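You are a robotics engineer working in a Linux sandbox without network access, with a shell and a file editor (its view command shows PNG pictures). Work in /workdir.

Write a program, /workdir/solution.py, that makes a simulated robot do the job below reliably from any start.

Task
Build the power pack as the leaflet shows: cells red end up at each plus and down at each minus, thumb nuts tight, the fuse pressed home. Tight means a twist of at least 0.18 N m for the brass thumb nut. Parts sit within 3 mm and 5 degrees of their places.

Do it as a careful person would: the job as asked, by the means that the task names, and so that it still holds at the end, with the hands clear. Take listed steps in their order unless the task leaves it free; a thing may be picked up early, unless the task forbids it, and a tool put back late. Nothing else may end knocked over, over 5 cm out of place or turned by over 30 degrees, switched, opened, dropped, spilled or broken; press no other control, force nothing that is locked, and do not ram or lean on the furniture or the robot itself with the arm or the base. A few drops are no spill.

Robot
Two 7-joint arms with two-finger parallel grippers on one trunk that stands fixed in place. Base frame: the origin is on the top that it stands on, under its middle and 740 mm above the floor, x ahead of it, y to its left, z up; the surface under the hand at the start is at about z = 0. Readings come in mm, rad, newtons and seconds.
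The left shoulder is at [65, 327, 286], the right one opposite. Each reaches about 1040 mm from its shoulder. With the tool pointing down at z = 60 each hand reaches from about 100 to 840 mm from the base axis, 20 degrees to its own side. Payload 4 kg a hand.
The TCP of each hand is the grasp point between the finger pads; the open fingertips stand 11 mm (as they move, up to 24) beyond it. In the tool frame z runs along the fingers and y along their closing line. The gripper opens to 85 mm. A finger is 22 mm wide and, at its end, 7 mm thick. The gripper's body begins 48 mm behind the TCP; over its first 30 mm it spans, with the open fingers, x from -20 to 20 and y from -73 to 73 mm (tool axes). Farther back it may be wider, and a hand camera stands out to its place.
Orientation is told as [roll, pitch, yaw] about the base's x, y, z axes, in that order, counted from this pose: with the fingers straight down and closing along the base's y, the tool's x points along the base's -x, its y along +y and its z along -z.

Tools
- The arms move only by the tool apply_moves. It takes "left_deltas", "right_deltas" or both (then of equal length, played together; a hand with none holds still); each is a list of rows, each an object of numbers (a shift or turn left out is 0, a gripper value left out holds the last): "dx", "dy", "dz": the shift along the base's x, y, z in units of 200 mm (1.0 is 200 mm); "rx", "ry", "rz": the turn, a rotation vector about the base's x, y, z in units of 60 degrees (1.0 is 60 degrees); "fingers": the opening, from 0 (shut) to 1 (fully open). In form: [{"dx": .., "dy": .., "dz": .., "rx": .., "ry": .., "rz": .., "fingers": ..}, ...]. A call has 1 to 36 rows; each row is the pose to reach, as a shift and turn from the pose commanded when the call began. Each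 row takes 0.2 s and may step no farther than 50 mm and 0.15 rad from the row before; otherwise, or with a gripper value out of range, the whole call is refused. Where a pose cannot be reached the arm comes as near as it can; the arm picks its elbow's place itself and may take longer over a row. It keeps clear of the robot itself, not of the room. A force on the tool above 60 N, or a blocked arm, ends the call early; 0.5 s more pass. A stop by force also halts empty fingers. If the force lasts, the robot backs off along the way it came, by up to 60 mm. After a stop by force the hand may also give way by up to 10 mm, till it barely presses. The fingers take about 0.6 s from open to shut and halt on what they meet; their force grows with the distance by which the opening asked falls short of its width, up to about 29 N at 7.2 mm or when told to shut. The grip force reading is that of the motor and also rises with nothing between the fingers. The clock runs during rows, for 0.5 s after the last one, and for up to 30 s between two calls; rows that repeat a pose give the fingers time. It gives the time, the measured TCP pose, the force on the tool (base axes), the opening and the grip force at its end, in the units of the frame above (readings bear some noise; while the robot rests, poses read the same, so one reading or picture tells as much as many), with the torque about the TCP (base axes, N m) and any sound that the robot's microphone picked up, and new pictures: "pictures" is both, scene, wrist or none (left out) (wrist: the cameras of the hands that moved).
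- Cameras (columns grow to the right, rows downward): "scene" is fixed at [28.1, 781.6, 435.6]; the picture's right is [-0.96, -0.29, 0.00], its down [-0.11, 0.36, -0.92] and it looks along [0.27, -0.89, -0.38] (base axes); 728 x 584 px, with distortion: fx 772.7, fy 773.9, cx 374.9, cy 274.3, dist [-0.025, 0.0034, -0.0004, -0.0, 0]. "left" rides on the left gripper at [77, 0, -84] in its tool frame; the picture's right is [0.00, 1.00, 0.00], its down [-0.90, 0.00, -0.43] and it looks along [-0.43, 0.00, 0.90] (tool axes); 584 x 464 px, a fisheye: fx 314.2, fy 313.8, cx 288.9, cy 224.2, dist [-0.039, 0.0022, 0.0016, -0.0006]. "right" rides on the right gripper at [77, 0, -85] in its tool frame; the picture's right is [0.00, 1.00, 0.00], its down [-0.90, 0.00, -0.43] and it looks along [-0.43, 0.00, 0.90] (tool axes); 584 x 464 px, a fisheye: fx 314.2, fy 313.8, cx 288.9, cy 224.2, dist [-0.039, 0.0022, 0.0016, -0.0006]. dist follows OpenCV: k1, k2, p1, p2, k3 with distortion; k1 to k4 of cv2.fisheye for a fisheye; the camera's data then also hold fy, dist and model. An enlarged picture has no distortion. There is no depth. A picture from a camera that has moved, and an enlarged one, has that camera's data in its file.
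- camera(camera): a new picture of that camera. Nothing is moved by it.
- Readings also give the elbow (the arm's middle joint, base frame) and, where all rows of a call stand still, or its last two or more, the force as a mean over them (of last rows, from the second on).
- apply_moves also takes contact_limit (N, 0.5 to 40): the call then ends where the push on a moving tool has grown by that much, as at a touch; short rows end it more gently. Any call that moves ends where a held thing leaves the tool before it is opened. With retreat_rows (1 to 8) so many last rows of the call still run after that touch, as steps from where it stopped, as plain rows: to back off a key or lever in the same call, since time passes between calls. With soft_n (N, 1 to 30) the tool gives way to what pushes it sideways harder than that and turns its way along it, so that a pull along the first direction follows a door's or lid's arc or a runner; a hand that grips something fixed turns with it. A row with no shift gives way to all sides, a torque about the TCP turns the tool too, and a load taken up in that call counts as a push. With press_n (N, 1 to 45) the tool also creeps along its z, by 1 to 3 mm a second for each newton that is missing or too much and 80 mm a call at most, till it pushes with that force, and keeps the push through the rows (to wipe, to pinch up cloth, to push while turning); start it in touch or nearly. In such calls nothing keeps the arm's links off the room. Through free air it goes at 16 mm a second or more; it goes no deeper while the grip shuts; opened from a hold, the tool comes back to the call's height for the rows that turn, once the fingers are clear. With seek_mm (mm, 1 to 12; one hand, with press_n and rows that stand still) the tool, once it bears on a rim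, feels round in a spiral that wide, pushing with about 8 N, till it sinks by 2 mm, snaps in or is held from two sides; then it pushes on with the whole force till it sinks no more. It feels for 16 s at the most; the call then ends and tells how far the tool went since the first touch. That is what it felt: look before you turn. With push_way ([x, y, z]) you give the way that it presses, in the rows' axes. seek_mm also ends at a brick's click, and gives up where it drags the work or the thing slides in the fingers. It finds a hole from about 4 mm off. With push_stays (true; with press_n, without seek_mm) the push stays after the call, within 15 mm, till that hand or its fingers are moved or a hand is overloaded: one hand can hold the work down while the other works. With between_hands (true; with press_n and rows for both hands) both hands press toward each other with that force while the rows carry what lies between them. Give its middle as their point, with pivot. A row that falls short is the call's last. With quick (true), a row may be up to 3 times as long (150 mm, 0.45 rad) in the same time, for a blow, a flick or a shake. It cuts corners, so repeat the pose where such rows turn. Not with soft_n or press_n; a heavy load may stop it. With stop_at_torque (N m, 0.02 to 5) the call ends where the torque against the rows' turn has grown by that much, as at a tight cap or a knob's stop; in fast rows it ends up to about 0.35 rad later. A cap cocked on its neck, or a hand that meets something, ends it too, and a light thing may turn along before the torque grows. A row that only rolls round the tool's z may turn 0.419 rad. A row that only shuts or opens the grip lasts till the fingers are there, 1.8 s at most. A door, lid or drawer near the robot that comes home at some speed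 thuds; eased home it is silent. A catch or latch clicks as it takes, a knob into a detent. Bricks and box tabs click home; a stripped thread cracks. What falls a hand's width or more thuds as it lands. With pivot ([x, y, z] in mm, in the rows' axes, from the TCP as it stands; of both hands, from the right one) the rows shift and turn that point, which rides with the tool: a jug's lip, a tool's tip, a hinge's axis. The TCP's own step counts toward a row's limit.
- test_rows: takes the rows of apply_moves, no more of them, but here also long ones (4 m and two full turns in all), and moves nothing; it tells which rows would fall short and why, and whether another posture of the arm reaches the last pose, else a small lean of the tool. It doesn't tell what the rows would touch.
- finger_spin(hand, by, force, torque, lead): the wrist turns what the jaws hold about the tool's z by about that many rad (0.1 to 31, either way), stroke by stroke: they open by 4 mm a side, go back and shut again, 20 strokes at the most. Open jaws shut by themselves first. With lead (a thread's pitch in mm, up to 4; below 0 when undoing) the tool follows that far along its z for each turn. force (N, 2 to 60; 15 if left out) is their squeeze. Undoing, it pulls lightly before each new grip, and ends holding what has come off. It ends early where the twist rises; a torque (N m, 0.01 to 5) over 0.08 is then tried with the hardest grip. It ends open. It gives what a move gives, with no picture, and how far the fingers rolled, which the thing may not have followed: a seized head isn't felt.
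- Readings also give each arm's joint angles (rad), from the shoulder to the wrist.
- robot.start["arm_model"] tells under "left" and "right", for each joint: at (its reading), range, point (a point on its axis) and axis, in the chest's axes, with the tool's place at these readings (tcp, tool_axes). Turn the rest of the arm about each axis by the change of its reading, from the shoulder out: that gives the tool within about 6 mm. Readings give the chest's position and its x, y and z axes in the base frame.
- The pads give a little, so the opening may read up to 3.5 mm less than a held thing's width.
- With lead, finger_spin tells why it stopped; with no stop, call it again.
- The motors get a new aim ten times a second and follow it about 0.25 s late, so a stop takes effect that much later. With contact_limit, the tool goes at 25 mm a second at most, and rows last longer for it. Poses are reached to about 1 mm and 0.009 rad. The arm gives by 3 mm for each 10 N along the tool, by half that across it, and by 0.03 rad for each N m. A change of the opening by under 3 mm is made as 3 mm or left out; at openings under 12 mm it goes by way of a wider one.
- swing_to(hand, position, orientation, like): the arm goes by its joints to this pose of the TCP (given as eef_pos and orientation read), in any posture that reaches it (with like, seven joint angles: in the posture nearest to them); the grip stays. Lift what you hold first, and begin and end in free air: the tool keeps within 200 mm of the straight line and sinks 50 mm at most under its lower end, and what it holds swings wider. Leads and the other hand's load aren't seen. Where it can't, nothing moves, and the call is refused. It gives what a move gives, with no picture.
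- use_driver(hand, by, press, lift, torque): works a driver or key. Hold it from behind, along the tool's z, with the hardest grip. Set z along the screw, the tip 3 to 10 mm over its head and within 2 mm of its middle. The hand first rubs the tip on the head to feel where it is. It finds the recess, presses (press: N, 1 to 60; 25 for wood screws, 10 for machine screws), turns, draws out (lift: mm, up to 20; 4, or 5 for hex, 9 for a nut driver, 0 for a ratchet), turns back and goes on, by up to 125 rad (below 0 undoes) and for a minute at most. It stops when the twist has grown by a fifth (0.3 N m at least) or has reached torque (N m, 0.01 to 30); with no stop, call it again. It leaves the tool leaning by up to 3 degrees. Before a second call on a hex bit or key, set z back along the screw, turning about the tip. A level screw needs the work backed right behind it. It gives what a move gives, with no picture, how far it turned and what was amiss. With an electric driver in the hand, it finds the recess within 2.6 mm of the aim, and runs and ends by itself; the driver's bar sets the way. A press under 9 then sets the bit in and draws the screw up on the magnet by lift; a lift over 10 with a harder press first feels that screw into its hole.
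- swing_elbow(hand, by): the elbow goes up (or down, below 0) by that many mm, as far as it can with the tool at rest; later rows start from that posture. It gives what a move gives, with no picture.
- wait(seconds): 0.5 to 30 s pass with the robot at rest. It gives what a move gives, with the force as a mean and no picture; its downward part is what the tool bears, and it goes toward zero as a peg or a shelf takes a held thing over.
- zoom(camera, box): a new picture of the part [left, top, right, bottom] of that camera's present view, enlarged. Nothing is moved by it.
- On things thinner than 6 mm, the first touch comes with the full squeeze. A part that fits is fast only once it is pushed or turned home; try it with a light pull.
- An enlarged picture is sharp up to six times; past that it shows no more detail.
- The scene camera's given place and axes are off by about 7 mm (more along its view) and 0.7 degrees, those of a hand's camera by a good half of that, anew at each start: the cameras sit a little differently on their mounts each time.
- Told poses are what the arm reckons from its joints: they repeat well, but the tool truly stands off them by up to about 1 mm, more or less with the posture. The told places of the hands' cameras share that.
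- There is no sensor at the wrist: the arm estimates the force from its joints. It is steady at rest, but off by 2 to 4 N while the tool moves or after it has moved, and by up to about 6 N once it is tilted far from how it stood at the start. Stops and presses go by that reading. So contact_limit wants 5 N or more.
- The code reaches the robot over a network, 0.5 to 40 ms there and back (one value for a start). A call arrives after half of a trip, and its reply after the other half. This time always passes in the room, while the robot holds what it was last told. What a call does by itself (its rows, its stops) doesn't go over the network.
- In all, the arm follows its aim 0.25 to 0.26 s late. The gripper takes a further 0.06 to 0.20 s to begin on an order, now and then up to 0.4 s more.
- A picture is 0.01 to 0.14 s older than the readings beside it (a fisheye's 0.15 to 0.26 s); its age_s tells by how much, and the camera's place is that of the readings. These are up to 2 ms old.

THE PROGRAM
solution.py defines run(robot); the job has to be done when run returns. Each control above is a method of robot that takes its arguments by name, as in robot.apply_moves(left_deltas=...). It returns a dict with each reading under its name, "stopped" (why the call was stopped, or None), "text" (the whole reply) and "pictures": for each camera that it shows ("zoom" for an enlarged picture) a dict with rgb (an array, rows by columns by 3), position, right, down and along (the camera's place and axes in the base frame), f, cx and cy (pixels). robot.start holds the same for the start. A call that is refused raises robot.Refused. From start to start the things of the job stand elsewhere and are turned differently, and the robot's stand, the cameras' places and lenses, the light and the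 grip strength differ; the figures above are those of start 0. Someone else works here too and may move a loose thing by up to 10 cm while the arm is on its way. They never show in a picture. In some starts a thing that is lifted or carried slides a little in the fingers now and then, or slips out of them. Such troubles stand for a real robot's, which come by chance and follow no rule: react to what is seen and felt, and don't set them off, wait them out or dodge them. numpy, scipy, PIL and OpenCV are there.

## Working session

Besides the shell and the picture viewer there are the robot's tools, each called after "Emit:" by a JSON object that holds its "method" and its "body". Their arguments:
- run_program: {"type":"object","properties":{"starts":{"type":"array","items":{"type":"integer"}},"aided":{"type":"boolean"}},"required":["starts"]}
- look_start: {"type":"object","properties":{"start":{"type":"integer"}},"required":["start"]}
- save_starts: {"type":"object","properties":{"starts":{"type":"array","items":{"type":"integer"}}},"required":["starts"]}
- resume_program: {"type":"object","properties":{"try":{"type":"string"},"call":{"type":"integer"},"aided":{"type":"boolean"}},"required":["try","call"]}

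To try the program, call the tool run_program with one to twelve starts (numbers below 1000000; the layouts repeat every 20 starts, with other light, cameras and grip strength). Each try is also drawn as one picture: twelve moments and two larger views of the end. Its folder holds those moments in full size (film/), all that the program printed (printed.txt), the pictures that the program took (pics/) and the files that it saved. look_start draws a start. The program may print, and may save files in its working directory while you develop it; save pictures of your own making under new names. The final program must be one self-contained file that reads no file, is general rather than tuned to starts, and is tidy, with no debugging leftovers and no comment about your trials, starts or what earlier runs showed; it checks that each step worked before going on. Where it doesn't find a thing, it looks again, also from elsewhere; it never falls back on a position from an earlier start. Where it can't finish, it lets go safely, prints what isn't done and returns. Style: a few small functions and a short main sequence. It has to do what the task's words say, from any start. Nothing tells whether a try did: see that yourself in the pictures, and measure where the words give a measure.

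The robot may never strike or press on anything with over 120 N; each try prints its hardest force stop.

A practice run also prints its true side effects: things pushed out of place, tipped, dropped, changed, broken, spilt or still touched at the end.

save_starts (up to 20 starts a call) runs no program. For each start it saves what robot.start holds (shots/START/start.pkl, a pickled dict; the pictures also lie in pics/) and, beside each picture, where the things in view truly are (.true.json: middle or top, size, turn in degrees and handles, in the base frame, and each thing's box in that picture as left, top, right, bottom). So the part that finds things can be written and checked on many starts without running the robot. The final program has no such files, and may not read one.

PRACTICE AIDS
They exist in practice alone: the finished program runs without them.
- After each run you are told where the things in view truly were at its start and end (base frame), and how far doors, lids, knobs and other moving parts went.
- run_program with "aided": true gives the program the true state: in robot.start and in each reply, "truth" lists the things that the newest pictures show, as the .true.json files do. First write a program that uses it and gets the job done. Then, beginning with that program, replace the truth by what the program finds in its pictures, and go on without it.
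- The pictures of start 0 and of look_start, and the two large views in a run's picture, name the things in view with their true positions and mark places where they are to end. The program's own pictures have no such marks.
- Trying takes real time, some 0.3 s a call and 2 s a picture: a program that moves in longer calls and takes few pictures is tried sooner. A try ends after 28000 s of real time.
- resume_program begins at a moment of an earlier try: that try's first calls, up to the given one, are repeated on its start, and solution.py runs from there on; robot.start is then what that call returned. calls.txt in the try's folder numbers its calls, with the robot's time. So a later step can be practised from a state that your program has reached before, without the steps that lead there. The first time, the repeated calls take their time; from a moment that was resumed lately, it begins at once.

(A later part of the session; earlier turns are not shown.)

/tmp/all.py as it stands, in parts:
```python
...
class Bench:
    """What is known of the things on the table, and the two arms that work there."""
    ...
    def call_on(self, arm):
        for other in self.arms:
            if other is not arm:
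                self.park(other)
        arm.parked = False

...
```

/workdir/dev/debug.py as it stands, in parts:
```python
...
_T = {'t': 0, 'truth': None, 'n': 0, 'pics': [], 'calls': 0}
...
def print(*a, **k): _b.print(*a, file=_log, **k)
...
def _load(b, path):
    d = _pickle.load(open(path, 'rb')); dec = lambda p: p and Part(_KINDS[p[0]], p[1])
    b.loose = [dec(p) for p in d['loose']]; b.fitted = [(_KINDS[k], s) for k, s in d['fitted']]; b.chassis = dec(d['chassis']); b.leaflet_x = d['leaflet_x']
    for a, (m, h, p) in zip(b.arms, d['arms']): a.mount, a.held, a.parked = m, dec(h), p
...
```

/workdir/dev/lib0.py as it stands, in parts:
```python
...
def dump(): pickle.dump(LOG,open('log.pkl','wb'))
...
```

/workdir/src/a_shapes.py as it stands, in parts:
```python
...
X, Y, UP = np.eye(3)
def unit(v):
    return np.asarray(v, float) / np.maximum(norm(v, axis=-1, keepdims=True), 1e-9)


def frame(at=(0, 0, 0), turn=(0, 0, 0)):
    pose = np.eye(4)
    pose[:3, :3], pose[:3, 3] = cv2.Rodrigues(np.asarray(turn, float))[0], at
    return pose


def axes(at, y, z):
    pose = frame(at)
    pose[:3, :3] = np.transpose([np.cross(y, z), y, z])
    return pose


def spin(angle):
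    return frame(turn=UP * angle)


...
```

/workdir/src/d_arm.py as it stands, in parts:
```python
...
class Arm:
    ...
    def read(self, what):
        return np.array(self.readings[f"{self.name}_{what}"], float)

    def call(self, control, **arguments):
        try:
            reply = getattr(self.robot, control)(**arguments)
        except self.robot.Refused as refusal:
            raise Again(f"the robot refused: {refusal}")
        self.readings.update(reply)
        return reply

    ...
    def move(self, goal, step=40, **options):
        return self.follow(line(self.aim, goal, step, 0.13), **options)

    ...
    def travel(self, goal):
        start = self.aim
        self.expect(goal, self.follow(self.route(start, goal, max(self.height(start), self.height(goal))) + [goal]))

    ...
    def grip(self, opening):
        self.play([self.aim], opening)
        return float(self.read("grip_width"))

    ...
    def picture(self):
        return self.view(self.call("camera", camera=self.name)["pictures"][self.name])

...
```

```bash
cd /workdir; cat src/f_job.py; cat dev/build.sh dev/debug.py dev/exp3.py dev/exp4.py dev/off.py
```

```text
# ---------------------------------------------------------------- the bench

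STROKE = 3 * 2 * np.pi / 14
SUPPORTS = np.array([0, 8, 20])
RESTING = (6, 6, 0.01, 0.001, 0.001, 0.2)
LEVEL = (6, 6, 5, 0.002, 0.002, 0.2)
TILTED = (6, 6, 6, 0.15, 0.15, 0.2)
IN_HAND = (4, 0.7, 4, 0.01, 0.1, 0.01)
FLIP = frame(turn=X * np.pi)


class Bench:
    """What is known of the things on the table, and the two arms that work there."""

    def __init__(self, robot):
        readings = dict(robot.start)
        self.arms = [Arm(robot, name, readings) for name in ("left", "right")]
        self.loose, self.fitted, self.chassis, self.leaflet_x = [], [], None, 450

    def pack(self):
        return [self.chassis] + [Part(kind, self.chassis.pose @ seat) for kind, seat in self.fitted]

    def others(self, part=None):
        return [p for p in self.loose + self.pack() if part is None or p.kind is not part.kind or apart(p.pose, part.pose) > 10]

    def look(self, arm, part, points=None):
        """An enlarged view of a part, with all that is known to stand before it."""
        hiders = [p.body for p in self.others(part) if p.kind is not CHASSIS]
        hiders += [apply(arm.pose, arm.held.body)] if arm.held else []
        return arm.zoom(part.body if points is None else apply(part.pose, points)).behind(hiders)

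    def park(self, arm):
        if not arm.parked:
            arm.travel(frame((165, 600 * arm.side, 330), UP * -1.9 * arm.side) @ DOWN)
            arm.parked = True

    def call_on(self, arm):
        for other in self.arms:
            if other is not arm:
                self.park(other)
        arm.parked = False

    def calibrate(self, arm):
        """Finds how the hand's camera sits, from views of the chassis all round."""
        self.call_on(arm)
        out = unit([*(self.chassis.at - arm.shoulder)[:2], 0])
        fits = []
        for twist, offset, height in ((-2, -55, 190), (-0.7, 55, 150), (0.7, -55, 150), (2, 55, 190)):
            tool = axes([*self.chassis.at[:2], height], np.cross(UP, -out), -UP) @ spin(twist * arm.side)
            arm.travel(tool @ frame((-15, offset, 0)))
            fits.append(self.find_chassis(arm))
            arm.mount, misfit = solve_mount(fits)
        print('mount', arm.mount[:3, 3], turn_between(np.eye(4), arm.mount) * 1000, misfit)
        if misfit > 2:
            raise Again("the chassis moved while the camera was measured")

    def find_chassis(self, arm):
        view = self.look(arm, self.chassis, block(140, 64, 4, 50))
        found = search(view, around(self.chassis, 9), 0.8, (8, 8, 6, 0.01, 0.01, 0.15), 8)
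        if found.score < 0.6:
            raise Again("the chassis is not where it was")
        self.chassis = found.part
        return found

    def measure(self, arm, part):
        """A part's pose from close by. It is taken to rest level on the table or a board unless it clearly doesn't."""
        view = self.look(arm, part)
        floor = part.low + 17 if part.kind is CELL and upright(part) else -10
        level = search(view, around(part, 7), 0.8, LEVEL, 6, floor)
        drop = min(SUPPORTS - level.part.low, key=abs)
        ray = level.part.at - view.at
        resting = fit(view, Part(part.kind, shifted(level.part.pose, ray / ray[2] * drop)), RESTING, 2, floor)
        tilted = search(view, [level.part, part], 0.8, TILTED, 6, floor)
        options = [(resting.score + 0.2 * (abs(drop) < 3), resting), (level.score + 0.1, level), (tilted.score, tilted)]
        found = max(options, key=lambda option: option[0])[1]
        if found.score < 0.55:
            raise Again(f"the {part.kind.name} is not where it was")
        return found.part

    def measure_held(self, arm):
        tool, kind = arm.pose, arm.held.kind
        part = Part(kind, tool @ arm.held.pose)
        found = fit(arm.zoom(part.body, 4), part, IN_HAND, 4, basis=tool)
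        if found.score < 0.5:
            raise Again(f"the {kind.name} is not in the fingers")
        arm.held = Part(kind, inv(tool) @ found.part.pose)

    def choose(self, part, goals, for_screwing=False):
        balls = np.vstack([ROBOT_BODY] + [p.balls for p in self.others(part)])
        for plan in make_plans(self.arms, part, goals, balls, self.leaflet_x, for_screwing)[:12]:
            arm, hover = plan.arm, hover_over(plan.arm, plan.grasp)
            self.call_on(arm)
            end = plan.goal @ inv(plan.part.pose) @ plan.grasp
            if arm.can_follow(arm.route(arm.aim, hover, 150) + [plan.grasp] * 3 + arm.route(plan.grasp, end, 170) + [end] * 3):
                return plan
        return None

    def pick(self, plan):
        arm, kind = plan.arm, plan.part.kind
        arm.grip(kind.width + PLAY)
        arm.travel(hover_over(arm, plan.grasp))
        part = self.measure(arm, plan.part)
        grasp = part.pose @ inv(plan.part.pose) @ plan.grasp
        arm.reach(backed_off(grasp, (part.top - grasp[2, 3] + 28) / np.cos(lean_of(grasp))))
        stopped = arm.move(grasp, 10, contact_limit=7)
        width = arm.grip(0)
        arm.held = Part(kind, inv(arm.pose) @ part.pose)
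        arm.held.pose[1, 3] = 0
        self.loose = [p for p in self.loose if apart(p.pose, plan.part.pose) > 1]
        arm.move(shifted(arm.aim, UP * 25), 12)
        return arm

    def line_up(self, arm, seat, aside=0):
        """Hovers over a seat, measures the chassis and the held part, and gives the tool pose that seats it."""
        tool = self.chassis.pose @ seat @ inv(arm.held.pose)
        hover = shifted(tool, UP * max(20, arm.height(tool) - tool[2, 3]))
        arm.travel(hover @ frame((0, aside, 0)))
        self.find_chassis(arm)
        if aside:
            arm.reach(hover)
        self.measure_held(arm)
        return self.chassis.pose @ seat @ inv(arm.held.pose)

    def let_go(self, arm):
        arm.grip(arm.held.kind.width + 9)
        arm.held = None
        arm.move(shifted(arm.aim, UP * max(30, CARRY + 24 - arm.pose[2, 3])), 15)

    def install(self, part, seat, turns, entry, aside=0):
        seats = [seat @ turn for turn in turns]
        plan = self.choose(part, [self.chassis.pose @ s for s in seats])
        seat = inv(self.chassis.pose) @ plan.goal
        arm = self.pick(plan)
        tool = self.line_up(arm, seat, aside)
        arm.reach(shifted(tool, UP * (entry + 3)))
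        arm.move(shifted(tool, UP * -1.5), 8, contact_limit=8)
        print('inserted', (arm.pose[:3, 3] - tool[:3, 3]).round(1))
        self.let_go(arm)
        self.fitted.append((part.kind, seat))
        got = Part(part.kind, self.chassis.pose @ seat)
        got = fit(self.look(arm, got), got, TILTED, 4).part
        print('seated', (inv(self.chassis.pose) @ got.pose)[:3, 2:].T.round(3))
#!/bin/bash
# build.sh [extra files]: concatenates the sources (and the development files given) into solution.py
cd /workdir; cat src/[a-z]_*.py > solution.py
for f in "$@"; do cat dev/$f >> solution.py; done
python3 -m py_compile solution.py && wc -l solution.py; date


# ======================= development layer =======================
import time as _time, pickle as _pickle, sys as _sys
np.set_printoptions(suppress=True, precision=2, linewidth=200)
_T = {'t': 0, 'truth': None, 'n': 0, 'pics': [], 'calls': 0}
import builtins as _b
_log = open('log.txt', 'w', buffering=1)
def print(*a, **k): _b.print(*a, file=_log, **k)
_call = Arm.call
def _logged(self, control, **a):
    _T['calls'] += 1
    try: r = _call(self, control, **a)
    except Again as e:
        print('  !!', control, e); raise
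    if r.get('truth'): _T['truth'] = r['truth']
    if control == 'test_rows':
        if 'short' in r['text']: print('  test_rows', self.name, r['text'][:230])
    elif 'time' in r:
        rows = a.get(self.name + '_deltas', [])
        opts = {k: v for k, v in a.items() if 'deltas' not in k and k != 'hand'}
        known = ('time', 'left_', 'right_', 'chest')
        extra = [l for l in r['text'].split('\n') if not l.startswith(known) and 'joints allow' not in l]
        if control == 'swing_elbow': extra = [self.read('joint angles'), self.read('elbow')]
        print(f"  #{_T['calls']} {r['time']:.1f} {self.name[0]} {control[:5]} n{len(rows)} {opts or ''} p{self.read('eef_pos')} o{np.degrees(self.read('orientation')).round(1)} F{self.read('force')} M{self.read('moment')} w{self.read('grip_width')}/{self.read('gripper_force')}", *extra)
    return r
Arm.call = _logged
_fit = fit
def fit(view, part, spread, reach=4, floor=-10, basis=np.eye(4)):
    f = _fit(view, part, spread, reach, floor, basis)
    if _T.get('quiet'): return f
    d = inv(basis)[:3, :3] @ (f.part.at - part.at); w = inv(basis)[:3, :3] @ turn_between(part.pose, f.part.pose)
    _T['n'] += 1
    print(f"  fit{_T['n']} {part.kind.name} s={f.score:.2f} at{f.part.at} d{d} turn{np.degrees(w).round(1)} z{f.part.pose[:3,2]}")
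    ims = []
    for m in [f.match]:
        view = m.view; im = view.data['rgb'][:, :, ::-1].copy()
        try:
            pts = outline(view, part.kind, f.part.pose)[0]; world = apply(f.part.pose, pts); px = view.project(world)
            for u, ok in zip(px, view.shows(world, px) & (world[:, 2] > floor)):
                cv2.circle(im, tuple(int(np.clip(x, -999, 999) * 16) for x in u), 14, (0, 0, 255) if ok else (255, 0, 0), -1, cv2.LINE_AA, 4)
            for u in m.edges[abs(m.misfit(f.part.pose, view.pose)) < max(0.35, m.size)]: cv2.circle(im, tuple(int(x * 16) for x in u), 16, (0, 255, 0), -1, cv2.LINE_AA, 4)
        except Exception as e: print('draw', e)
        ims.append(cv2.resize(im, (int(im.shape[1] * 584 / im.shape[0]), 584)))
    cv2.imwrite(f"fit{_T['n']:03d}.jpg", np.hstack(ims))
    return f
_KINDS = {k.name: k for k in (CELL, TUBE, PLATE, NUT, FUSE, CHASSIS)}
def _save(b, name):
    enc = lambda p: p and (p.kind.name, p.pose)
    _pickle.dump(dict(loose=[enc(p) for p in b.loose], fitted=[(k.name, s) for k, s in b.fitted], chassis=enc(b.chassis), leaflet_x=b.leaflet_x,
        arms=[(a.mount, enc(a.held), a.parked) for a in b.arms]), open(f'{name}.pkl', 'wb'))
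    print('SAVED', name, 'at call', _T['calls'])
def _load(b, path):
    d = _pickle.load(open(path, 'rb')); dec = lambda p: p and Part(_KINDS[p[0]], p[1])
    b.loose = [dec(p) for p in d['loose']]; b.fitted = [(_KINDS[k], s) for k, s in d['fitted']]; b.chassis = dec(d['chassis']); b.leaflet_x = d['leaflet_x']
    for a, (m, h, p) in zip(b.arms, d['arms']): a.mount, a.held, a.parked = m, dec(h), p
def _truth_parts(truth):
    out = []
    for t in truth:
        c = np.array(t['centre'], float); yaw = np.radians(t['yaw']); n = t['name']
        if 'chassis' in n: out.append(Part(CHASSIS, frame([c[0], c[1], 0], UP * yaw)))
        elif n == 'pack cell' and t['tilt'] in (0, 180): out.append(Part(CELL, frame(c - [0, 0, .5]) @ (FLIP if t['tilt'] else np.eye(4))))
        elif 'tube' in n: out.append(Part(TUBE, frame(c)))
        elif 'plate' in n: out.append(Part(PLATE, frame([c[0], c[1], c[2] - 4], UP * yaw)))
        elif 'nut' in n: out.append(Part(NUT, frame(c + [0, 0, 2])))
        elif 'fuse' in n:
            P = frame(c, UP * yaw) @ frame(turn=X * np.radians(t['tilt'])) @ spin(np.pi / 2) @ frame((0, 0, 4.6))
            out.append(Part(FUSE, P))
    return out
def truth_of(name):
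    return [(t['centre'], t['yaw'], t['tilt']) for t in _T['truth'] if name in t['name']]
def run(robot):
    b = Bench(robot); _load(b, '/workdir/runs/016_start8/plate.pkl')
    part = [p for p in b.loose if p.kind is NUT][0]
    seat = frame((-68, 0, STUD_TOP + 9.7))
    plan = b.choose(part, [b.chassis.pose @ seat @ t for t in spins(2)], True)
    seat = inv(b.chassis.pose) @ plan.goal
    arm = b.pick(plan)
    tool = b.chassis.pose @ seat @ inv(arm.held.pose)
    arm.travel(shifted(tool, UP * 30))
    plate = Part(PLATE, b.chassis.pose @ frame((0, 0, PLATE_TOP)))
    f = fit(b.look(arm, plate), plate, LEVEL, 4)
    b.chassis = Part(CHASSIS, f.part.pose @ frame((0, 0, -PLATE_TOP)))
    studs = Part(STUD_TIPS, b.chassis.pose)
    v = b.look(arm, studs, rod(20, PLATE_TOP, STUD_TOP, -68))
    f = fit(v, studs, (3, 3, .01, .001, .001, .001), 2)
    b.chassis = Part(CHASSIS, f.part.pose)
    b.measure_held(arm)
    tool = b.chassis.pose @ seat @ inv(arm.held.pose)
    print('tool', tool[:3, 3], 'held', arm.held.at)
    arm.reach(shifted(tool, UP * 5))
    _save(b, 'nut_over')
    arm.move(shifted(tool, UP * -8), 2, contact_limit=6)
    print('down', arm.pose[:3, 3] - tool[:3, 3])
    b.measure_held(arm)
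    print(truth_of('nut'))
    _save(b, 'nut_on')
def truth_of(name):
    return [(t['centre'], t['yaw'], t['tilt']) for t in _T['truth'] if name in t['name']]
def run(robot):
    b = Bench(robot); _load(b, '/workdir/runs/017_start8/nut_on.pkl')
    arm = b.arms[0]
    arm.grip(32)
    base = axes(arm.aim[:3, 3] - UP * 2, unit([*arm.aim[:2, 1], 0]), -UP)
    arm.reach(base); arm.grip(0)
    def at(angle, sunk): return base @ frame((0, 0, sunk), UP * angle)
    sunk, start = 0, 0
    for k in range(36):
        angles = np.linspace(start, STROKE / 2, 11)[1:]
        stopped = arm.follow([at(a, sunk) for a in angles])
        sunk += (STROKE / 2 - start) * 0.8 / 2 / np.pi
        if k % 2 == 1 or k > 24:
            arm.picture(); print(k, round(sunk, 1), truth_of('nut')[0], truth_of('chassis'))
        arm.grip(32)
        start = -STROKE / 2
        arm.follow([at(a, sunk) for a in np.linspace(-start, start, 6)[1:]], quick=True)
        arm.grip(0)
"""offline harness: loads the sources without running"""
import glob,pickle,json,sys,os,time
import numpy as np
np.set_printoptions(suppress=True, precision=2, linewidth=200)
src=''.join(open(f).read() for f in sorted(glob.glob('/workdir/src/[a-z]_*.py')))
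open('/tmp/all.py','w').write(src)
exec(compile(src,'/tmp/all.py','exec'))
class Fake:
    class Refused(Exception): pass
    def __init__(s,n): s.start=pickle.load(open(f'/workdir/shots/{n}/start.pkl','rb'))
    def camera(s,camera): return {'pictures':s.start['pictures']}
def load_pic(path):
    d=json.load(open(path+'.json')); d['rgb']=cv2.imread(path+'.png')[:,:,::-1]
    return d
```

```bash
cd /workdir; ls runs; for r in 018 019; do grep -h "finge" runs/${r}_start8/log.txt | cut -c1-420 | head -8; done; grep -n "^ *50[3-9]\|^ *51[0-9]" runs/020_start8/calls.txt | cut -c1-200 | head -20
```

```text
002_start1
003_start12
004_start12
005_start8
006_start8
007_start8
008_start8
009_start8
010_start8
011_start8
012_start8
013_start8
014_start8
015_start8
016_start8
017_start8
018_start8
019_start8
020_start8
  #3 471.7 l finge n0 {'by': 1.0, 'force': 15, 'torque': 0.25, 'lead': 0.8} p[342.7  39.8 113.9] o[ 0.7 -0.6 54. ] F[-0.8 -0.5  0.5] M[ 0.04 -0.14 -0.04] w38.1/0.0 fingers rolled: 0.995 strokes: 1
  #5 488.7 l finge n0 {'by': 3.0, 'force': 15, 'torque': 0.25, 'lead': 0.8} p[342.1  40.6 113.3] o[0.7 0.1 2.7] F[-0.2  1.2  1. ] M[-0.2  -0.11  0.03] w38.1/0.1 fingers rolled: 3.002 strokes: 2
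  #7 519.7 l finge n0 {'by': 6.0, 'force': 15, 'torque': 0.25, 'lead': 0.8} p[342.3  40.8 112.7] o[ 0.6 -0.3 18.6] F[-0.6 -0.1  0.3] M[ 0.03 -0.02  0.09] w38.4/0.2 fingers rolled: 6.004 strokes: 3
503:503 652.2 s camera
504:504 653.5 s apply_moves
505:505 655.4 s apply_moves
506:506 656.3 s apply_moves
507:507 658.9 s apply_moves
508:508 658.9 s camera
509:509 659.8 s apply_moves
510:510 661.6 s apply_moves
511:511 662.6 s apply_moves
512:512 665.1 s apply_moves
513:513 665.1 s camera
514:514 666.0 s apply_moves
515:515 667.9 s apply_moves
516:516 668.8 s apply_moves
517:517 671.5 s apply_moves
518:518 671.5 s camera
519:519 672.4 s apply_moves
```

```bash
cd /workdir; cat runs/018_start8/log.txt | cut -c1-260 | head -12; grep -n "#13[0-9] \|#14[0-5] " runs/020_start8/log.txt | cut -c1-220
cat > dev/exp5.py <<'EOF'
def truth_of(name):
    return [(t['centre'], t['yaw'], t['tilt']) for t in _T['truth'] if name in t['name']]
def run(robot):
    b = Bench(robot); _load(b, '/workdir/runs/017_start8/nut_on.pkl')
    arm = b.arms[0]
    base = arm.aim
    for k in range(5):
        r = arm.call('finger_spin', hand='left', by=1.3, force=15, torque=0.25, lead=0.8)
        print(r['stopped'], '|', r['text'][-300:].replace('\n', ' / '))
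        arm.picture(); print(k, truth_of('nut')[0], truth_of('chassis'))
        arm.aim = arm.pose
        arm.grip(32)
        arm.move(axes(arm.aim[:3, 3], base[:3, 1], base[:3, 2]))
EOF
dev/build.sh debug.py exp5.py
```

```text
  #3 471.7 l finge n0 {'by': 1.0, 'force': 15, 'torque': 0.25, 'lead': 0.8} p[342.7  39.8 113.9] o[ 0.7 -0.6 54. ] F[-0.8 -0.5  0.5] M[ 0.04 -0.14 -0.04] w38.1/0.0 fingers rolled: 0.995 strokes: 1
([342.0, 41.0, 89.0], -163.0, 0) [([367.0, -22.0, 45.0], -69.0, 0)]
  #5 488.7 l finge n0 {'by': 3.0, 'force': 15, 'torque': 0.25, 'lead': 0.8} p[342.1  40.6 113.3] o[0.7 0.1 2.7] F[-0.2  1.2  1. ] M[-0.2  -0.11  0.03] w38.1/0.1 fingers rolled: 3.002 strokes: 2
([342.0, 41.0, 88.0], 27.0, 0) [([367.0, -22.0, 45.0], -69.0, 0)]
  #7 519.7 l finge n0 {'by': 6.0, 'force': 15, 'torque': 0.25, 'lead': 0.8} p[342.3  40.8 112.7] o[ 0.6 -0.3 18.6] F[-0.6 -0.1  0.3] M[ 0.03 -0.02  0.09] w38.4/0.2 fingers rolled: 6.004 strokes: 3
([342.0, 41.0, 88.0], 46.0, 0) [([367.0, -22.0, 45.0], -69.0, 0)]
129:  #131 653.5 l apply n1  p[341.4  39.5 108.2] o[-0.1  0.1 72.4] F[-0.1  1.   0.4] M[-0.14 -0.03 -0.12] w32.0/0.1
130:  #132 655.4 l apply n5 {'quick': True} p[343.2  39.1 107.2] o[  0.    0.  150.3] F[-0.6  0.7  1.1] M[ 0.   -0.24 -0.1 ] w32.0/0.0
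131:  #133 656.3 l apply n1  p[343.4  40.1 107.5] o[ -0.2   0.  150.3] F[0.9 3.2 0.9] M[-0.03 -0.24 -0.02] w25.5/27.5
132:  #134 658.9 l apply n10  p[343.3  40.  107.3] o[ 0.  -0.1 73.5] F[-0.5  3.5 -0.2] M[-0.17 -0.04  0.14] w25.8/27.5
134:  #136 659.8 l apply n1  p[342.8  38.7 107.2] o[ 0.  -0.1 72.9] F[-1.6  0.8 -0.6] M[-0.12 -0.31 -0.14] w32.0/0.0
135:  #137 661.6 l apply n5 {'quick': True} p[343.   39.5 107.6] o[  0.    0.  150.1] F[-1.1 -0.7  0.3] M[ 0.1  -0.3  -0.03] w32.0/0.1
136:  #138 662.6 l apply n1  p[343.8  40.8 107.9] o[ -0.2   0.  150.3] F[0.6 2.9 0.4] M[ 0.04 -0.1  -0.07] w25.5/27.6
137:  #139 665.1 l apply n10  p[342.8  38.8 107. ] o[ 0.   0.3 73. ] F[-0.4  0.3  0.6] M[-0.03 -0.2   0.09] w25.2/28.7
139:  #141 666.0 l apply n1  p[342.8  38.8 107. ] o[ 0.   0.3 73. ] F[-0.6 -0.2  0. ] M[-0.02 -0.18  0.13] w32.3/0.1
140:  #142 667.9 l apply n5 {'quick': True} p[343.2  39.  107.3] o[ -0.1   0.1 150.1] F[-0.6  0.   0.4] M[-0.05 -0.2   0.17] w32.3/0.0
141:  #143 668.8 l apply n1  p[343.6  40.1 107.5] o[ -0.2   0.  150.1] F[-0.1  3.4  1.1] M[-0.19 -0.33  0.29] w25.5/27.6
142:  #144 671.5 l apply n10  p[342.6  39.  106.9] o[ 0.   0.2 73. ] F[-2.1  0.5  1. ] M[-0.13 -0.12 -0.16] w25.2/27.8
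852 solution.py
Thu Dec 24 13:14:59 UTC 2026
```

Emit:
{"method": "resume_program", "body": {"try": "020_start8", "call": 505, "aided": true}}

```text
start 8: the program ran to its end; ended at 719 s after 22 calls; force stops 0; side effects: none; picture: runs/021_start8/film.png
truly, at the start (base frame, mm): power pack chassis middle [367.0, -23.0, 45.0], turned -69.0 degrees; pack cell middle [224.0, 274.0, 41.0], turned 28.0 degrees; pack cell middle [258.0, 218.0, 41.0], turned -85.0 degrees; pack cell middle [302.0, 292.0, 41.0], turned -85.0 degrees; pack cell middle [307.0, 222.0, 41.0], turned -85.0 degrees; pack cell middle [352.0, 296.0, 41.0], turned -85.0 degrees; pack cell middle [357.0, 226.0, 41.0], turned -85.0 degrees; pack cell middle [402.0, 300.0, 41.0], turned -85.0 degrees; pack cell middle [407.0, 230.0, 41.0], turned -85.0 degrees; contact plate middle [430.0, -266.0, 28.0], turned -90.0 degrees; spacer tube middle [335.0, -216.0, 42.0], turned -90.0 degrees; spacer tube middle [335.0, -316.0, 42.0], turned -90.0 degrees; brass thumb nut middle [228.0, -156.0, 16.0], turned -133.0 degrees; brass thumb nut middle [236.0, -316.0, 16.0], turned -100.0 degrees; yellow fuse middle [210.0, -264.0, 13.0], turned -142.0 degrees; power pack leaflet middle [602.0, 20.0, 133.0], turned -90.0 degrees
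truly, at the end (base frame, mm): power pack chassis middle [364.0, -22.0, 45.0], turned -71.0 degrees; pack cell middle [385.0, -29.0, 40.0], turned -6.0 degrees; pack cell middle [394.0, -52.0, 40.0], turned -112.0 degrees; pack cell middle [360.0, -64.0, 40.0], turned -110.0 degrees; pack cell middle [377.0, -5.0, 40.0], turned -113.0 degrees; pack cell middle [351.0, -41.0, 40.0], turned -141.0 degrees; pack cell middle [369.0, 19.0, 40.0], turned -112.0 degrees; contact plate middle [364.0, -24.0, 81.0], turned -71.0 degrees; brass thumb nut middle [342.0, 42.0, 84.0], turned -146.0 degrees; brass thumb nut middle [236.0, -316.0, 16.0], turned -100.0 degrees; yellow fuse middle [210.0, -264.0, 13.0], turned -142.0 degrees; pack cells board middle [330.0, 259.0, 12.0], turned -85.0 degrees; power pack leaflet middle [602.0, 20.0, 133.0], turned -90.0 degrees; pack parts board middle [335.0, -266.0, 14.0], turned -90.0 degrees
```

```bash
cd /workdir; grep -v "camer" runs/021_start8/log.txt | cut -c1-420; cat runs/021_start8/printed.txt | head
```

```text
  #3 662.3 l finge n0 {'by': 1.3, 'force': 15, 'torque': 0.25, 'lead': 0.8} p[341.8  39.5 107.5] o[-0.2  0.3 75.4] F[-0.3  1.1 -0.2] M[-0.22 -0.23  0.  ] w38.8/0.0 fingers rolled: 1.292 strokes: 2
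None | 5, -0.19] / right_grip_width: 65.3 / right_gripper_force: 0.0 / right_joint angles: [-2.339, 0.695, -1.979, 1.799, 0.628, 1.644, -0.934] / right_elbow: [-133.9, -510.1, 613.1] / chest position: [-0.1, -0.1, 285.7] / chest axes: [[1.0, 0.0, 0.0], [0.0, 1.0, 0.0], [0.0, 0.0, 1.0]] / fingers rolled: 1.292 / strokes: 2
0 ([342.0, 42.0, 84.0], -128.0, 0) [([366.0, -22.0, 45.0], -69.0, 0)]
  #5 663.3 l apply n1  p[341.8  39.6 107.4] o[-0.2  0.3 75.4] F[-0.4  0.9 -0.2] M[-0.2  -0.25  0.03] w31.6/0.1
  #6 666.0 l apply n11  p[341.6  39.6 107.5] o[  0.1   0.  150.4] F[-0.3  0.4  0.4] M[-0.06 -0.26 -0.02] w31.6/0.1
  #7 677.3 l finge n0 {'by': 1.3, 'force': 15, 'torque': 0.25, 'lead': 0.8} p[342.5  40.8 108. ] o[ -0.1   0.1 143.4] F[-0.6  0.  -0.2] M[-0.03 -0.31  0.15] w38.4/0.0 fingers rolled: 0.017 strokes: 2 stopped: the twist at the wrist rose to the torque asked for
the twist at the wrist rose to the torque asked for | ht_joint angles: [-2.339, 0.693, -1.977, 1.799, 0.628, 1.644, -0.934] / right_elbow: [-133.9, -510.1, 613.1] / chest position: [-0.1, -0.1, 285.7] / chest axes: [[1.0, 0.0, 0.0], [0.0, 1.0, 0.0], [0.0, 0.0, 1.0]] / fingers rolled: 0.017 / strokes: 2 / stopped: the twist at the wrist rose to the torque asked for
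1 ([342.0, 42.0, 84.0], -139.0, 0) [([366.0, -22.0, 45.0], -69.0, 0)]
  #9 678.2 l apply n1  p[342.5  40.8 108. ] o[ -0.1   0.1 143.4] F[-0.8  0.2 -0.2] M[-0.05 -0.35  0.14] w32.3/0.0
  #10 678.9 l apply n1  p[342.4  40.7 108.2] o[ -0.1   0.1 150.1] F[ 0.  -0.2  0.5] M[ 0.07 -0.14  0.14] w32.3/0.1
  #11 690.1 l finge n0 {'by': 1.3, 'force': 15, 'torque': 0.25, 'lead': 0.8} p[342.5  40.7 108. ] o[ -0.1   0.  146.3] F[0.8 0.5 0.3] M[-0.11 -0.02  0.11] w38.1/0.0 fingers rolled: 0.035 strokes: 2 stopped: the twist at the wrist rose to the torque asked for
the twist at the wrist rose to the torque asked for | ht_joint angles: [-2.339, 0.693, -1.977, 1.799, 0.628, 1.644, -0.934] / right_elbow: [-133.9, -510.1, 613.1] / chest position: [-0.1, -0.1, 285.7] / chest axes: [[1.0, 0.0, 0.0], [0.0, 1.0, 0.0], [0.0, 0.0, 1.0]] / fingers rolled: 0.035 / strokes: 2 / stopped: the twist at the wrist rose to the torque asked for
2 ([342.0, 42.0, 84.0], -142.0, 0) [([366.0, -22.0, 45.0], -69.0, 0)]
  #13 691.0 l apply n1  p[342.5  40.7 108. ] o[ -0.1   0.  146.3] F[0.8 0.6 0.3] M[-0.1  -0.04  0.09] w32.0/0.0
  #14 691.8 l apply n1  p[342.5  40.5 108.2] o[ -0.1   0.  150.3] F[-0.7  0.8 -0.7] M[-0.1  -0.2   0.07] w32.0/0.0
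  #15 703.4 l finge n0 {'by': 1.3, 'force': 15, 'torque': 0.25, 'lead': 0.8} p[343.4  40.9 108. ] o[  0.    0.  142.3] F[-0.5  0.2  0.4] M[ 0.02 -0.11  0.18] w38.1/0.1 fingers rolled: 0.035 strokes: 2 stopped: the twist at the wrist rose to the torque asked for
the twist at the wrist rose to the torque asked for | ht_joint angles: [-2.339, 0.693, -1.977, 1.799, 0.628, 1.644, -0.934] / right_elbow: [-133.9, -510.1, 613.1] / chest position: [-0.1, -0.1, 285.7] / chest axes: [[1.0, 0.0, 0.0], [0.0, 1.0, 0.0], [0.0, 0.0, 1.0]] / fingers rolled: 0.035 / strokes: 2 / stopped: the twist at the wrist rose to the torque asked for
3 ([342.0, 42.0, 84.0], -145.0, 0) [([365.0, -22.0, 45.0], -71.0, 0)]
  #17 704.3 l apply n1  p[343.4  40.9 108. ] o[  0.    0.1 142.3] F[-0.5  0.2  0.5] M[ 0.01 -0.12  0.19] w32.0/0.0
  #18 705.2 l apply n2  p[343.   40.7 107.8] o[  0.    0.  150.4] F[-2.1  0.7  0.6] M[-0.08 -0.5  -0.05] w32.0/0.1
  #19 717.2 l finge n0 {'by': 1.3, 'force': 15, 'torque': 0.25, 'lead': 0.8} p[343.1  41.  107.5] o[  0.   -0.1 140.7] F[-0.1  0.5  0.1] M[-0.16 -0.11  0.05] w39.1/0.1 fingers rolled: 0.035 strokes: 2 stopped: the twist at the wrist rose to the torque asked for
the twist at the wrist rose to the torque asked for | ht_joint angles: [-2.339, 0.693, -1.977, 1.799, 0.628, 1.644, -0.934] / right_elbow: [-133.9, -510.1, 613.1] / chest position: [-0.1, -0.1, 285.7] / chest axes: [[1.0, 0.0, 0.0], [0.0, 1.0, 0.0], [0.0, 0.0, 1.0]] / fingers rolled: 0.035 / strokes: 2 / stopped: the twist at the wrist rose to the torque asked for
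4 ([342.0, 42.0, 84.0], -146.0, 0) [([364.0, -22.0, 45.0], -71.0, 0)]
  #21 718.1 l apply n1  p[343.1  41.  107.5] o[  0.   -0.1 140.7] F[-0.3  0.6  0.1] M[-0.2  -0.16  0.07] w32.0/0.0
  #22 719.0 l apply n2  p[343.1  41.1 107.9] o[  0.   -0.1 150.4] F[-1.3  0.   0.7] M[-0.01 -0.41  0.07] w32.0/0.0
```

```bash
cd /workdir; cat > dev/exp6.py <<'EOF'
def vantage(arm, point, twist, height=270):
    out = unit([*(np.array(point) - arm.shoulder[:2]), 0])
    return axes([*point, height], np.cross(UP, -out), -UP) @ spin(twist * arm.side) @ frame((-5, 0, 0))
def run(robot):
    b = Bench(robot); L, R = b.arms
    k = 0
    for arm, point, twist in [(L, (310, 240), 1.5), (L, (310, 240), -1.2), (L, (290, 0), -0.6), (R, (290, 0), 0.9), (R, (290, -260), 1.5), (R, (290, -260), -1.2)]:
        b.call_on(arm)
        try: arm.travel(vantage(arm, point, twist))
        except Again as e: print('AGAIN', e)
        r = arm.call('camera', camera=arm.name)
        _pickle.dump(dict(pic=r['pictures'][arm.name], truth=r.get('truth'), pose=arm.pose, width=arm.read('grip_width'), name=arm.name), open(f'view{k}.pkl', 'wb')); k += 1
EOF
dev/build.sh debug.py exp6.py
```

```text
851 solution.py
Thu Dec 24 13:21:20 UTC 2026
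```

Emit:
{"method": "run_program", "body": {"starts": [20,21,22], "aided": true}}

```text
start 20: the program ran to its end; ended at 39 s after 17 calls; force stops 0; side effects: none; picture: runs/022_start20/film.png
truly, at the start (base frame, mm): power pack chassis middle [226.0, 34.0, 45.0], turned -150.0 degrees; pack cell middle [258.0, 332.0, 41.0], turned -92.0 degrees; pack cell middle [256.0, 262.0, 41.0], turned -92.0 degrees; pack cell middle [308.0, 330.0, 41.0], turned -92.0 degrees; pack cell middle [306.0, 260.0, 41.0], turned -92.0 degrees; pack cell middle [358.0, 329.0, 41.0], turned -92.0 degrees; pack cell middle [356.0, 259.0, 41.0], turned -92.0 degrees; pack cell middle [408.0, 327.0, 41.0], turned -92.0 degrees; pack cell middle [406.0, 257.0, 41.0], turned -92.0 degrees; contact plate middle [422.0, -225.0, 28.0], turned -92.0 degrees; spacer tube middle [329.0, -171.0, 42.0], turned -92.0 degrees; spacer tube middle [325.0, -271.0, 42.0], turned -92.0 degrees; brass thumb nut middle [195.0, -127.0, 16.0], turned 7.0 degrees; brass thumb nut middle [196.0, -320.0, 16.0], turned -49.0 degrees; yellow fuse middle [235.0, -265.0, 13.0], turned -18.0 degrees; power pack leaflet middle [601.0, 34.0, 133.0], turned -91.0 degrees
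truly, at the end (base frame, mm): power pack chassis middle [226.0, 34.0, 45.0], turned -150.0 degrees; pack cell middle [258.0, 332.0, 41.0], turned -92.0 degrees; pack cell middle [256.0, 262.0, 41.0], turned -92.0 degrees; pack cell middle [308.0, 330.0, 41.0], turned -92.0 degrees; pack cell middle [306.0, 260.0, 41.0], turned -92.0 degrees; pack cell middle [358.0, 329.0, 41.0], turned -92.0 degrees; pack cell middle [356.0, 259.0, 41.0], turned -92.0 degrees; pack cell middle [408.0, 327.0, 41.0], turned -92.0 degrees; pack cell middle [406.0, 257.0, 41.0], turned -92.0 degrees; contact plate middle [422.0, -225.0, 28.0], turned -92.0 degrees; spacer tube middle [329.0, -171.0, 42.0], turned -92.0 degrees; spacer tube middle [325.0, -271.0, 42.0], turned -92.0 degrees; brass thumb nut middle [195.0, -127.0, 16.0], turned 7.0 degrees; brass thumb nut middle [196.0, -320.0, 16.0], turned -49.0 degrees; yellow fuse middle [235.0, -265.0, 13.0], turned -18.0 degrees; pack parts board middle [327.0, -221.0, 14.0], turned -92.0 degrees

start 21: the program ran to its end; ended at 38 s after 17 calls; force stops 0; side effects: none; picture: runs/022_start21/film.png
truly, at the start (base frame, mm): power pack chassis middle [274.0, -62.0, 45.0], turned -48.0 degrees; pack cell middle [205.0, 240.0, 41.0], turned -113.0 degrees; pack cell middle [254.0, 174.0, 41.0], turned -89.0 degrees; pack cell middle [303.0, 245.0, 41.0], turned -89.0 degrees; pack cell middle [304.0, 175.0, 41.0], turned -89.0 degrees; pack cell middle [353.0, 246.0, 41.0], turned -89.0 degrees; pack cell middle [354.0, 176.0, 41.0], turned -89.0 degrees; pack cell middle [403.0, 247.0, 41.0], turned -89.0 degrees; pack cell middle [456.0, 164.0, 41.0], turned 24.0 degrees; contact plate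 middle [430.0, -316.0, 28.0], turned -90.0 degrees; spacer tube middle [335.0, -266.0, 42.0], turned -90.0 degrees; spacer tube middle [335.0, -366.0, 42.0], turned -90.0 degrees; brass thumb nut middle [247.0, -213.0, 16.0], turned 113.0 degrees; brass thumb nut middle [199.0, -394.0, 16.0], turned 137.0 degrees; yellow fuse middle [208.0, -312.0, 13.0], turned -55.0 degrees; pack cells board middle [329.0, 210.0, 12.0], turned -89.0 degrees
truly, at the end (base frame, mm): power pack chassis middle [274.0, -62.0, 45.0], turned -48.0 degrees; pack cell middle [205.0, 240.0, 41.0], turned -113.0 degrees; pack cell middle [254.0, 174.0, 41.0], turned -89.0 degrees; pack cell middle [303.0, 245.0, 41.0], turned -89.0 degrees; pack cell middle [304.0, 175.0, 41.0], turned -89.0 degrees; pack cell middle [353.0, 246.0, 41.0], turned -89.0 degrees; pack cell middle [354.0, 176.0, 41.0], turned -89.0 degrees; pack cell middle [403.0, 247.0, 41.0], turned -89.0 degrees; pack cell middle [456.0, 164.0, 41.0], turned 24.0 degrees; contact plate middle [430.0, -316.0, 28.0], turned -90.0 degrees; spacer tube middle [335.0, -266.0, 42.0], turned -90.0 degrees; spacer tube middle [335.0, -366.0, 42.0], turned -90.0 degrees; brass thumb nut middle [247.0, -213.0, 16.0], turned 113.0 degrees; brass thumb nut middle [199.0, -394.0, 16.0], turned 137.0 degrees; yellow fuse middle [208.0, -312.0, 13.0], turned -55.0 degrees; pack parts board middle [335.0, -316.0, 14.0], turned -90.0 degrees

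start 22: the program ran to its end; ended at 38 s after 17 calls; force stops 0; side effects: none; picture: runs/022_start22/film.png
truly, at the start (base frame, mm): power pack chassis middle [270.0, -74.0, 45.0], turned -135.0 degrees; pack cell middle [265.0, 243.0, 41.0], turned -92.0 degrees; pack cell middle [262.0, 173.0, 41.0], turned -92.0 degrees; pack cell middle [315.0, 241.0, 41.0], turned -92.0 degrees; pack cell middle [312.0, 171.0, 41.0], turned -92.0 degrees; pack cell middle [364.0, 239.0, 41.0], turned -92.0 degrees; pack cell middle [362.0, 169.0, 41.0], turned -92.0 degrees; pack cell middle [414.0, 237.0, 41.0], turned -92.0 degrees; pack cell middle [412.0, 167.0, 41.0], turned -92.0 degrees; contact plate middle [431.0, -331.0, 28.0], turned -94.0 degrees; spacer tube middle [339.0, -275.0, 42.0], turned -94.0 degrees; spacer tube middle [333.0, -375.0, 42.0], turned -94.0 degrees; brass thumb nut middle [252.0, -215.0, 16.0], turned 25.0 degrees; brass thumb nut middle [191.0, -425.0, 16.0], turned 104.0 degrees; yellow fuse middle [206.0, -272.0, 13.0], turned -44.0 degrees; power pack leaflet middle [610.0, -22.0, 133.0], turned -91.0 degrees
truly, at the end (base frame, mm): power pack chassis middle [270.0, -74.0, 45.0], turned -135.0 degrees; pack cell middle [265.0, 243.0, 41.0], turned -92.0 degrees; pack cell middle [262.0, 173.0, 41.0], turned -92.0 degrees; pack cell middle [315.0, 241.0, 41.0], turned -92.0 degrees; pack cell middle [312.0, 171.0, 41.0], turned -92.0 degrees; pack cell middle [364.0, 239.0, 41.0], turned -92.0 degrees; pack cell middle [362.0, 169.0, 41.0], turned -92.0 degrees; pack cell middle [414.0, 237.0, 41.0], turned -92.0 degrees; pack cell middle [412.0, 167.0, 41.0], turned -92.0 degrees; contact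 plate middle [431.0, -331.0, 28.0], turned -94.0 degrees; spacer tube middle [339.0, -275.0, 42.0], turned -94.0 degrees; spacer tube middle [333.0, -375.0, 42.0], turned -94.0 degrees; brass thumb nut middle [252.0, -215.0, 16.0], turned 25.0 degrees; brass thumb nut middle [191.0, -425.0, 16.0], turned 104.0 degrees; yellow fuse middle [206.0, -272.0, 13.0], turned -44.0 degrees; pack parts board middle [336.0, -325.0, 14.0], turned -94.0 degrees
```

```bash
cd /workdir; ls runs | tail -3; ls runs/022*/ runs/022*/pics; cut -c1-200 runs/022*/log.txt
```

```text
022_start20
022_start21
022_start22
runs/022_start20/:
calls.txt
film
film.png
log.txt
pics
printed.txt
solution.py
view0.pkl
view1.pkl
view2.pkl
view3.pkl
view4.pkl
view5.pkl

runs/022_start20/pics:
000_left.json
000_left.png
000_right.json
000_right.png
000_scene.json
000_scene.png
001_left.json
001_left.png
002_right.json
002_right.png
007_left.json
007_left.png
010_left.json
010_left.png
012_left.json
012_left.png
017_right.json
017_right.png
019_right.json
019_right.png
022_right.json
022_right.png

runs/022_start21/:
calls.txt
film
film.png
log.txt
pics
printed.txt
solution.py
view0.pkl
view1.pkl
view2.pkl
view3.pkl
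view4.pkl
view5.pkl

runs/022_start21/pics:
000_left.json
000_left.png
000_right.json
000_right.png
000_scene.json
000_scene.png
001_left.json
001_left.png
002_right.json
002_right.png
007_left.json
007_left.png
010_left.json
010_left.png
012_left.json
012_left.png
017_right.json
017_right.png
019_right.json
019_right.png
022_right.json
022_right.png

runs/022_start22/:
calls.txt
film
film.png
log.txt
pics
printed.txt
solution.py
view0.pkl
view1.pkl
view2.pkl
view3.pkl
view4.pkl
view5.pkl

runs/022_start22/pics:
000_left.json
000_left.png
000_right.json
000_right.png
000_scene.json
000_scene.png
001_left.json
001_left.png
002_right.json
002_right.png
007_left.json
007_left.png
010_left.json
010_left.png
012_left.json
012_left.png
017_right.json
017_right.png
019_right.json
019_right.png
022_right.json
022_right.png
  #3 7.8 r apply n36  p[ 178.7 -575.4  325.9] o[  0.   -0.1 121.1] F[ 1.6  2.1 -0.8] M[-0.24  0.27  0.07] w85.3/0.1
  #4 9.0 r apply n3  p[ 164.9 -600.2  329.6] o[  0.    0.  108.6] F[ 0.9  0.7 -0.8] M[-0.1   0.16  0.13] w85.3/0.1
  #5 11.9 l apply n12  p[311.9 244.7 270.2] o[ 0.1  0.  74.1] F[ 0.6 -0.3  0.2] M[ 0.39 -0.02  0.13] w85.3/0.1
  #7 17.3 l apply n24  p[307.  236.1 269.8] o[   0.2    0.3 -131. ] F[ 1.   0.3 -0.3] M[0.23 0.08 0.16] w85.3/0.1
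  #9 20.1 l apply n11  p[285.4   1.8 269.6] o[ -0.1   0.1 159.3] F[0.2 1.  0.3] M[-0.1  -0.01  0.22] w85.3/0.1
  #11 24.8 l apply n20  p[165.3 600.2 330.4] o[   0.    0. -109.] F[ 0.9 -0.1 -1.1] M[ 0.12 -0.16  0.01] w85.3/0.0
  #12 31.0 r apply n28  p[291.   -4.9 269.6] o[  0.1   0.  -73.5] F[ 0.1  0.1 -0.9] M[-0.05  0.   -0.12] w85.3/0.1
  #14 33.1 r apply n8  p[ 290.7 -265.2  269.8] o[  0.    0.  -77.2] F[ 1.   0.6 -0.7] M[-0.2   0.24  0.09] w85.3/0.0
  #16 38.5 r apply n24  p[ 287.2 -256.5  269.7] o[ -0.2  -0.1 128.2] F[ 0.1 -0.3 -1.7] M[ 0.12  0.03 -0.02] w85.3/0.0
  #3 7.8 r apply n36  p[ 177.7 -586.7  331.3] o[  0.   -0.2 119.9] F[-0.4  0.8  1.3] M[-0.28  0.04  0.18] w85.1/0.1
  #4 9.0 r apply n3  p[ 164.7 -600.8  330.7] o[  0.   -0.2 108.7] F[1.3 1.  1.1] M[-0.19  0.26  0.05] w85.1/0.0
  #5 11.9 l apply n12  p[311.8 244.6 270.5] o[-0.1  0.  74.3] F[ 0.3  0.2 -0.7] M[ 0.12 -0.03  0.11] w85.1/0.1
  #7 17.3 l apply n24  p[306.9 236.6 270. ] o[   0.     0.  -131.1] F[ 0.1  1.3 -1.5] M[-0.04 -0.01  0.05] w85.1/0.0
  #9 20.1 l apply n11  p[285.2   1.6 270.3] o[ -0.2   0.2 159.1] F[-0.8  1.1  0. ] M[0.02 0.07 0.01] w85.1/0.0
  #11 24.7 l apply n20  p[164.6 600.2 330.2] o[   0.    -0.2 -108.9] F[ 0.1  1.5 -1.4] M[-0.08  0.06  0.14] w85.1/0.2
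  #12 30.9 r apply n28  p[291.1  -4.8 269.9] o[  0.2  -0.1 -73.3] F[-0.4 -1.5  0.5] M[-0.01  0.    0.1 ] w85.1/0.1
  #14 33.0 r apply n8  p[ 291.2 -265.3  269.8] o[  0.    0.1 -77. ] F[-1.1  0.3  1. ] M[-0.15  0.07  0.07] w85.1/0.0
  #16 38.4 r apply n24  p[ 286.6 -256.6  269.9] o[  0.    0.  128.2] F[ 1.1 -0.2 -0.5] M[-0.07  0.38  0.06] w85.1/0.0
  #3 7.8 r apply n36  p[ 177.9 -580.4  331.2] o[ -0.1   0.2 122.1] F[-0.9 -0.3  1.2] M[-0.01 -0.2  -0.06] w85.2/0.0
  #4 8.9 r apply n3  p[ 164.8 -599.9  330.3] o[ -0.1   0.2 108.6] F[0.6 0.3 0.1] M[0.01 0.07 0.03] w85.2/0.0
  #5 11.9 l apply n12  p[311.2 245.  269.9] o[-0.1  0.2 74.5] F[ 3.  -0.3  1.8] M[ 0.16  0.18 -0.07] w85.2/0.1
  #7 17.2 l apply n24  p[306.8 236.9 269.6] o[   0.1    0.  -130.9] F[0.3 0.8 1.8] M[-0.07 -0.13 -0.03] w85.2/0.0
  #9 20.0 l apply n11  p[285.2   1.1 270. ] o[ -0.3   0.  159.3] F[-0.2 -0.1  2.3] M[0.11 0.   0.05] w85.2/0.0
  #11 24.6 l apply n20  p[164.7 600.7 329.8] o[  -0.1   -0.4 -108.7] F[-0.9 -0.7  0.1] M[ 0.32 -0.2  -0.11] w85.2/0.2
  #12 30.7 r apply n28  p[291.4  -4.2 269.7] o[  0.1   0.  -73.2] F[-0.2 -1.   0.7] M[ 0.18 -0.15  0.08] w85.2/0.0
  #14 32.9 r apply n8  p[ 290.8 -265.5  269.9] o[  0.    0.1 -77.2] F[-1.1 -0.7  1.1] M[ 0.14 -0.11 -0.07] w85.2/0.1
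  #16 38.2 r apply n24  p[ 286.8 -256.2  269.8] o[  0.1  -0.1 128. ] F[ 0.3 -1.   0.6] M[ 0.1   0.07 -0.03] w85.2/0.1
```

```bash
cd /workdir; python3 dev/tile.py 3 584 runs/022_start21/pics/0{07,10,12,17,19,22}*.png; cat dev/tile.py | head -20
```

```text
import sys,cv2,numpy as np
def tile(ims,cols,size=None,out='/workdir/dev/v.png',labels=None):
    h=max(i.shape[0] for i in ims); w=max(i.shape[1] for i in ims)
    o=[]
    for k,i in enumerate(ims):
        c=np.zeros((h,w,3),np.uint8); c[:i.shape[0],:i.shape[1]]=i
        if size: c=cv2.resize(c,(size,int(size*h/w)),interpolation=cv2.INTER_AREA)
        if labels: cv2.putText(c,str(labels[k]),(4,16),0,0.55,(0,255,255),1,cv2.LINE_AA)
        o.append(c)
    while len(o)%cols: o.append(np.zeros_like(o[0]))
    cv2.imwrite(out,np.vstack([np.hstack(o[r:r+cols]) for r in range(0,len(o),cols)]))
if __name__=='__main__':
    cols=int(sys.argv[1]); size=int(sys.argv[2]) or None
    tile([cv2.imread(f) for f in sys.argv[3:]],cols,size,labels=[f.split('/')[-1][:-4] for f in sys.argv[3:]])
```

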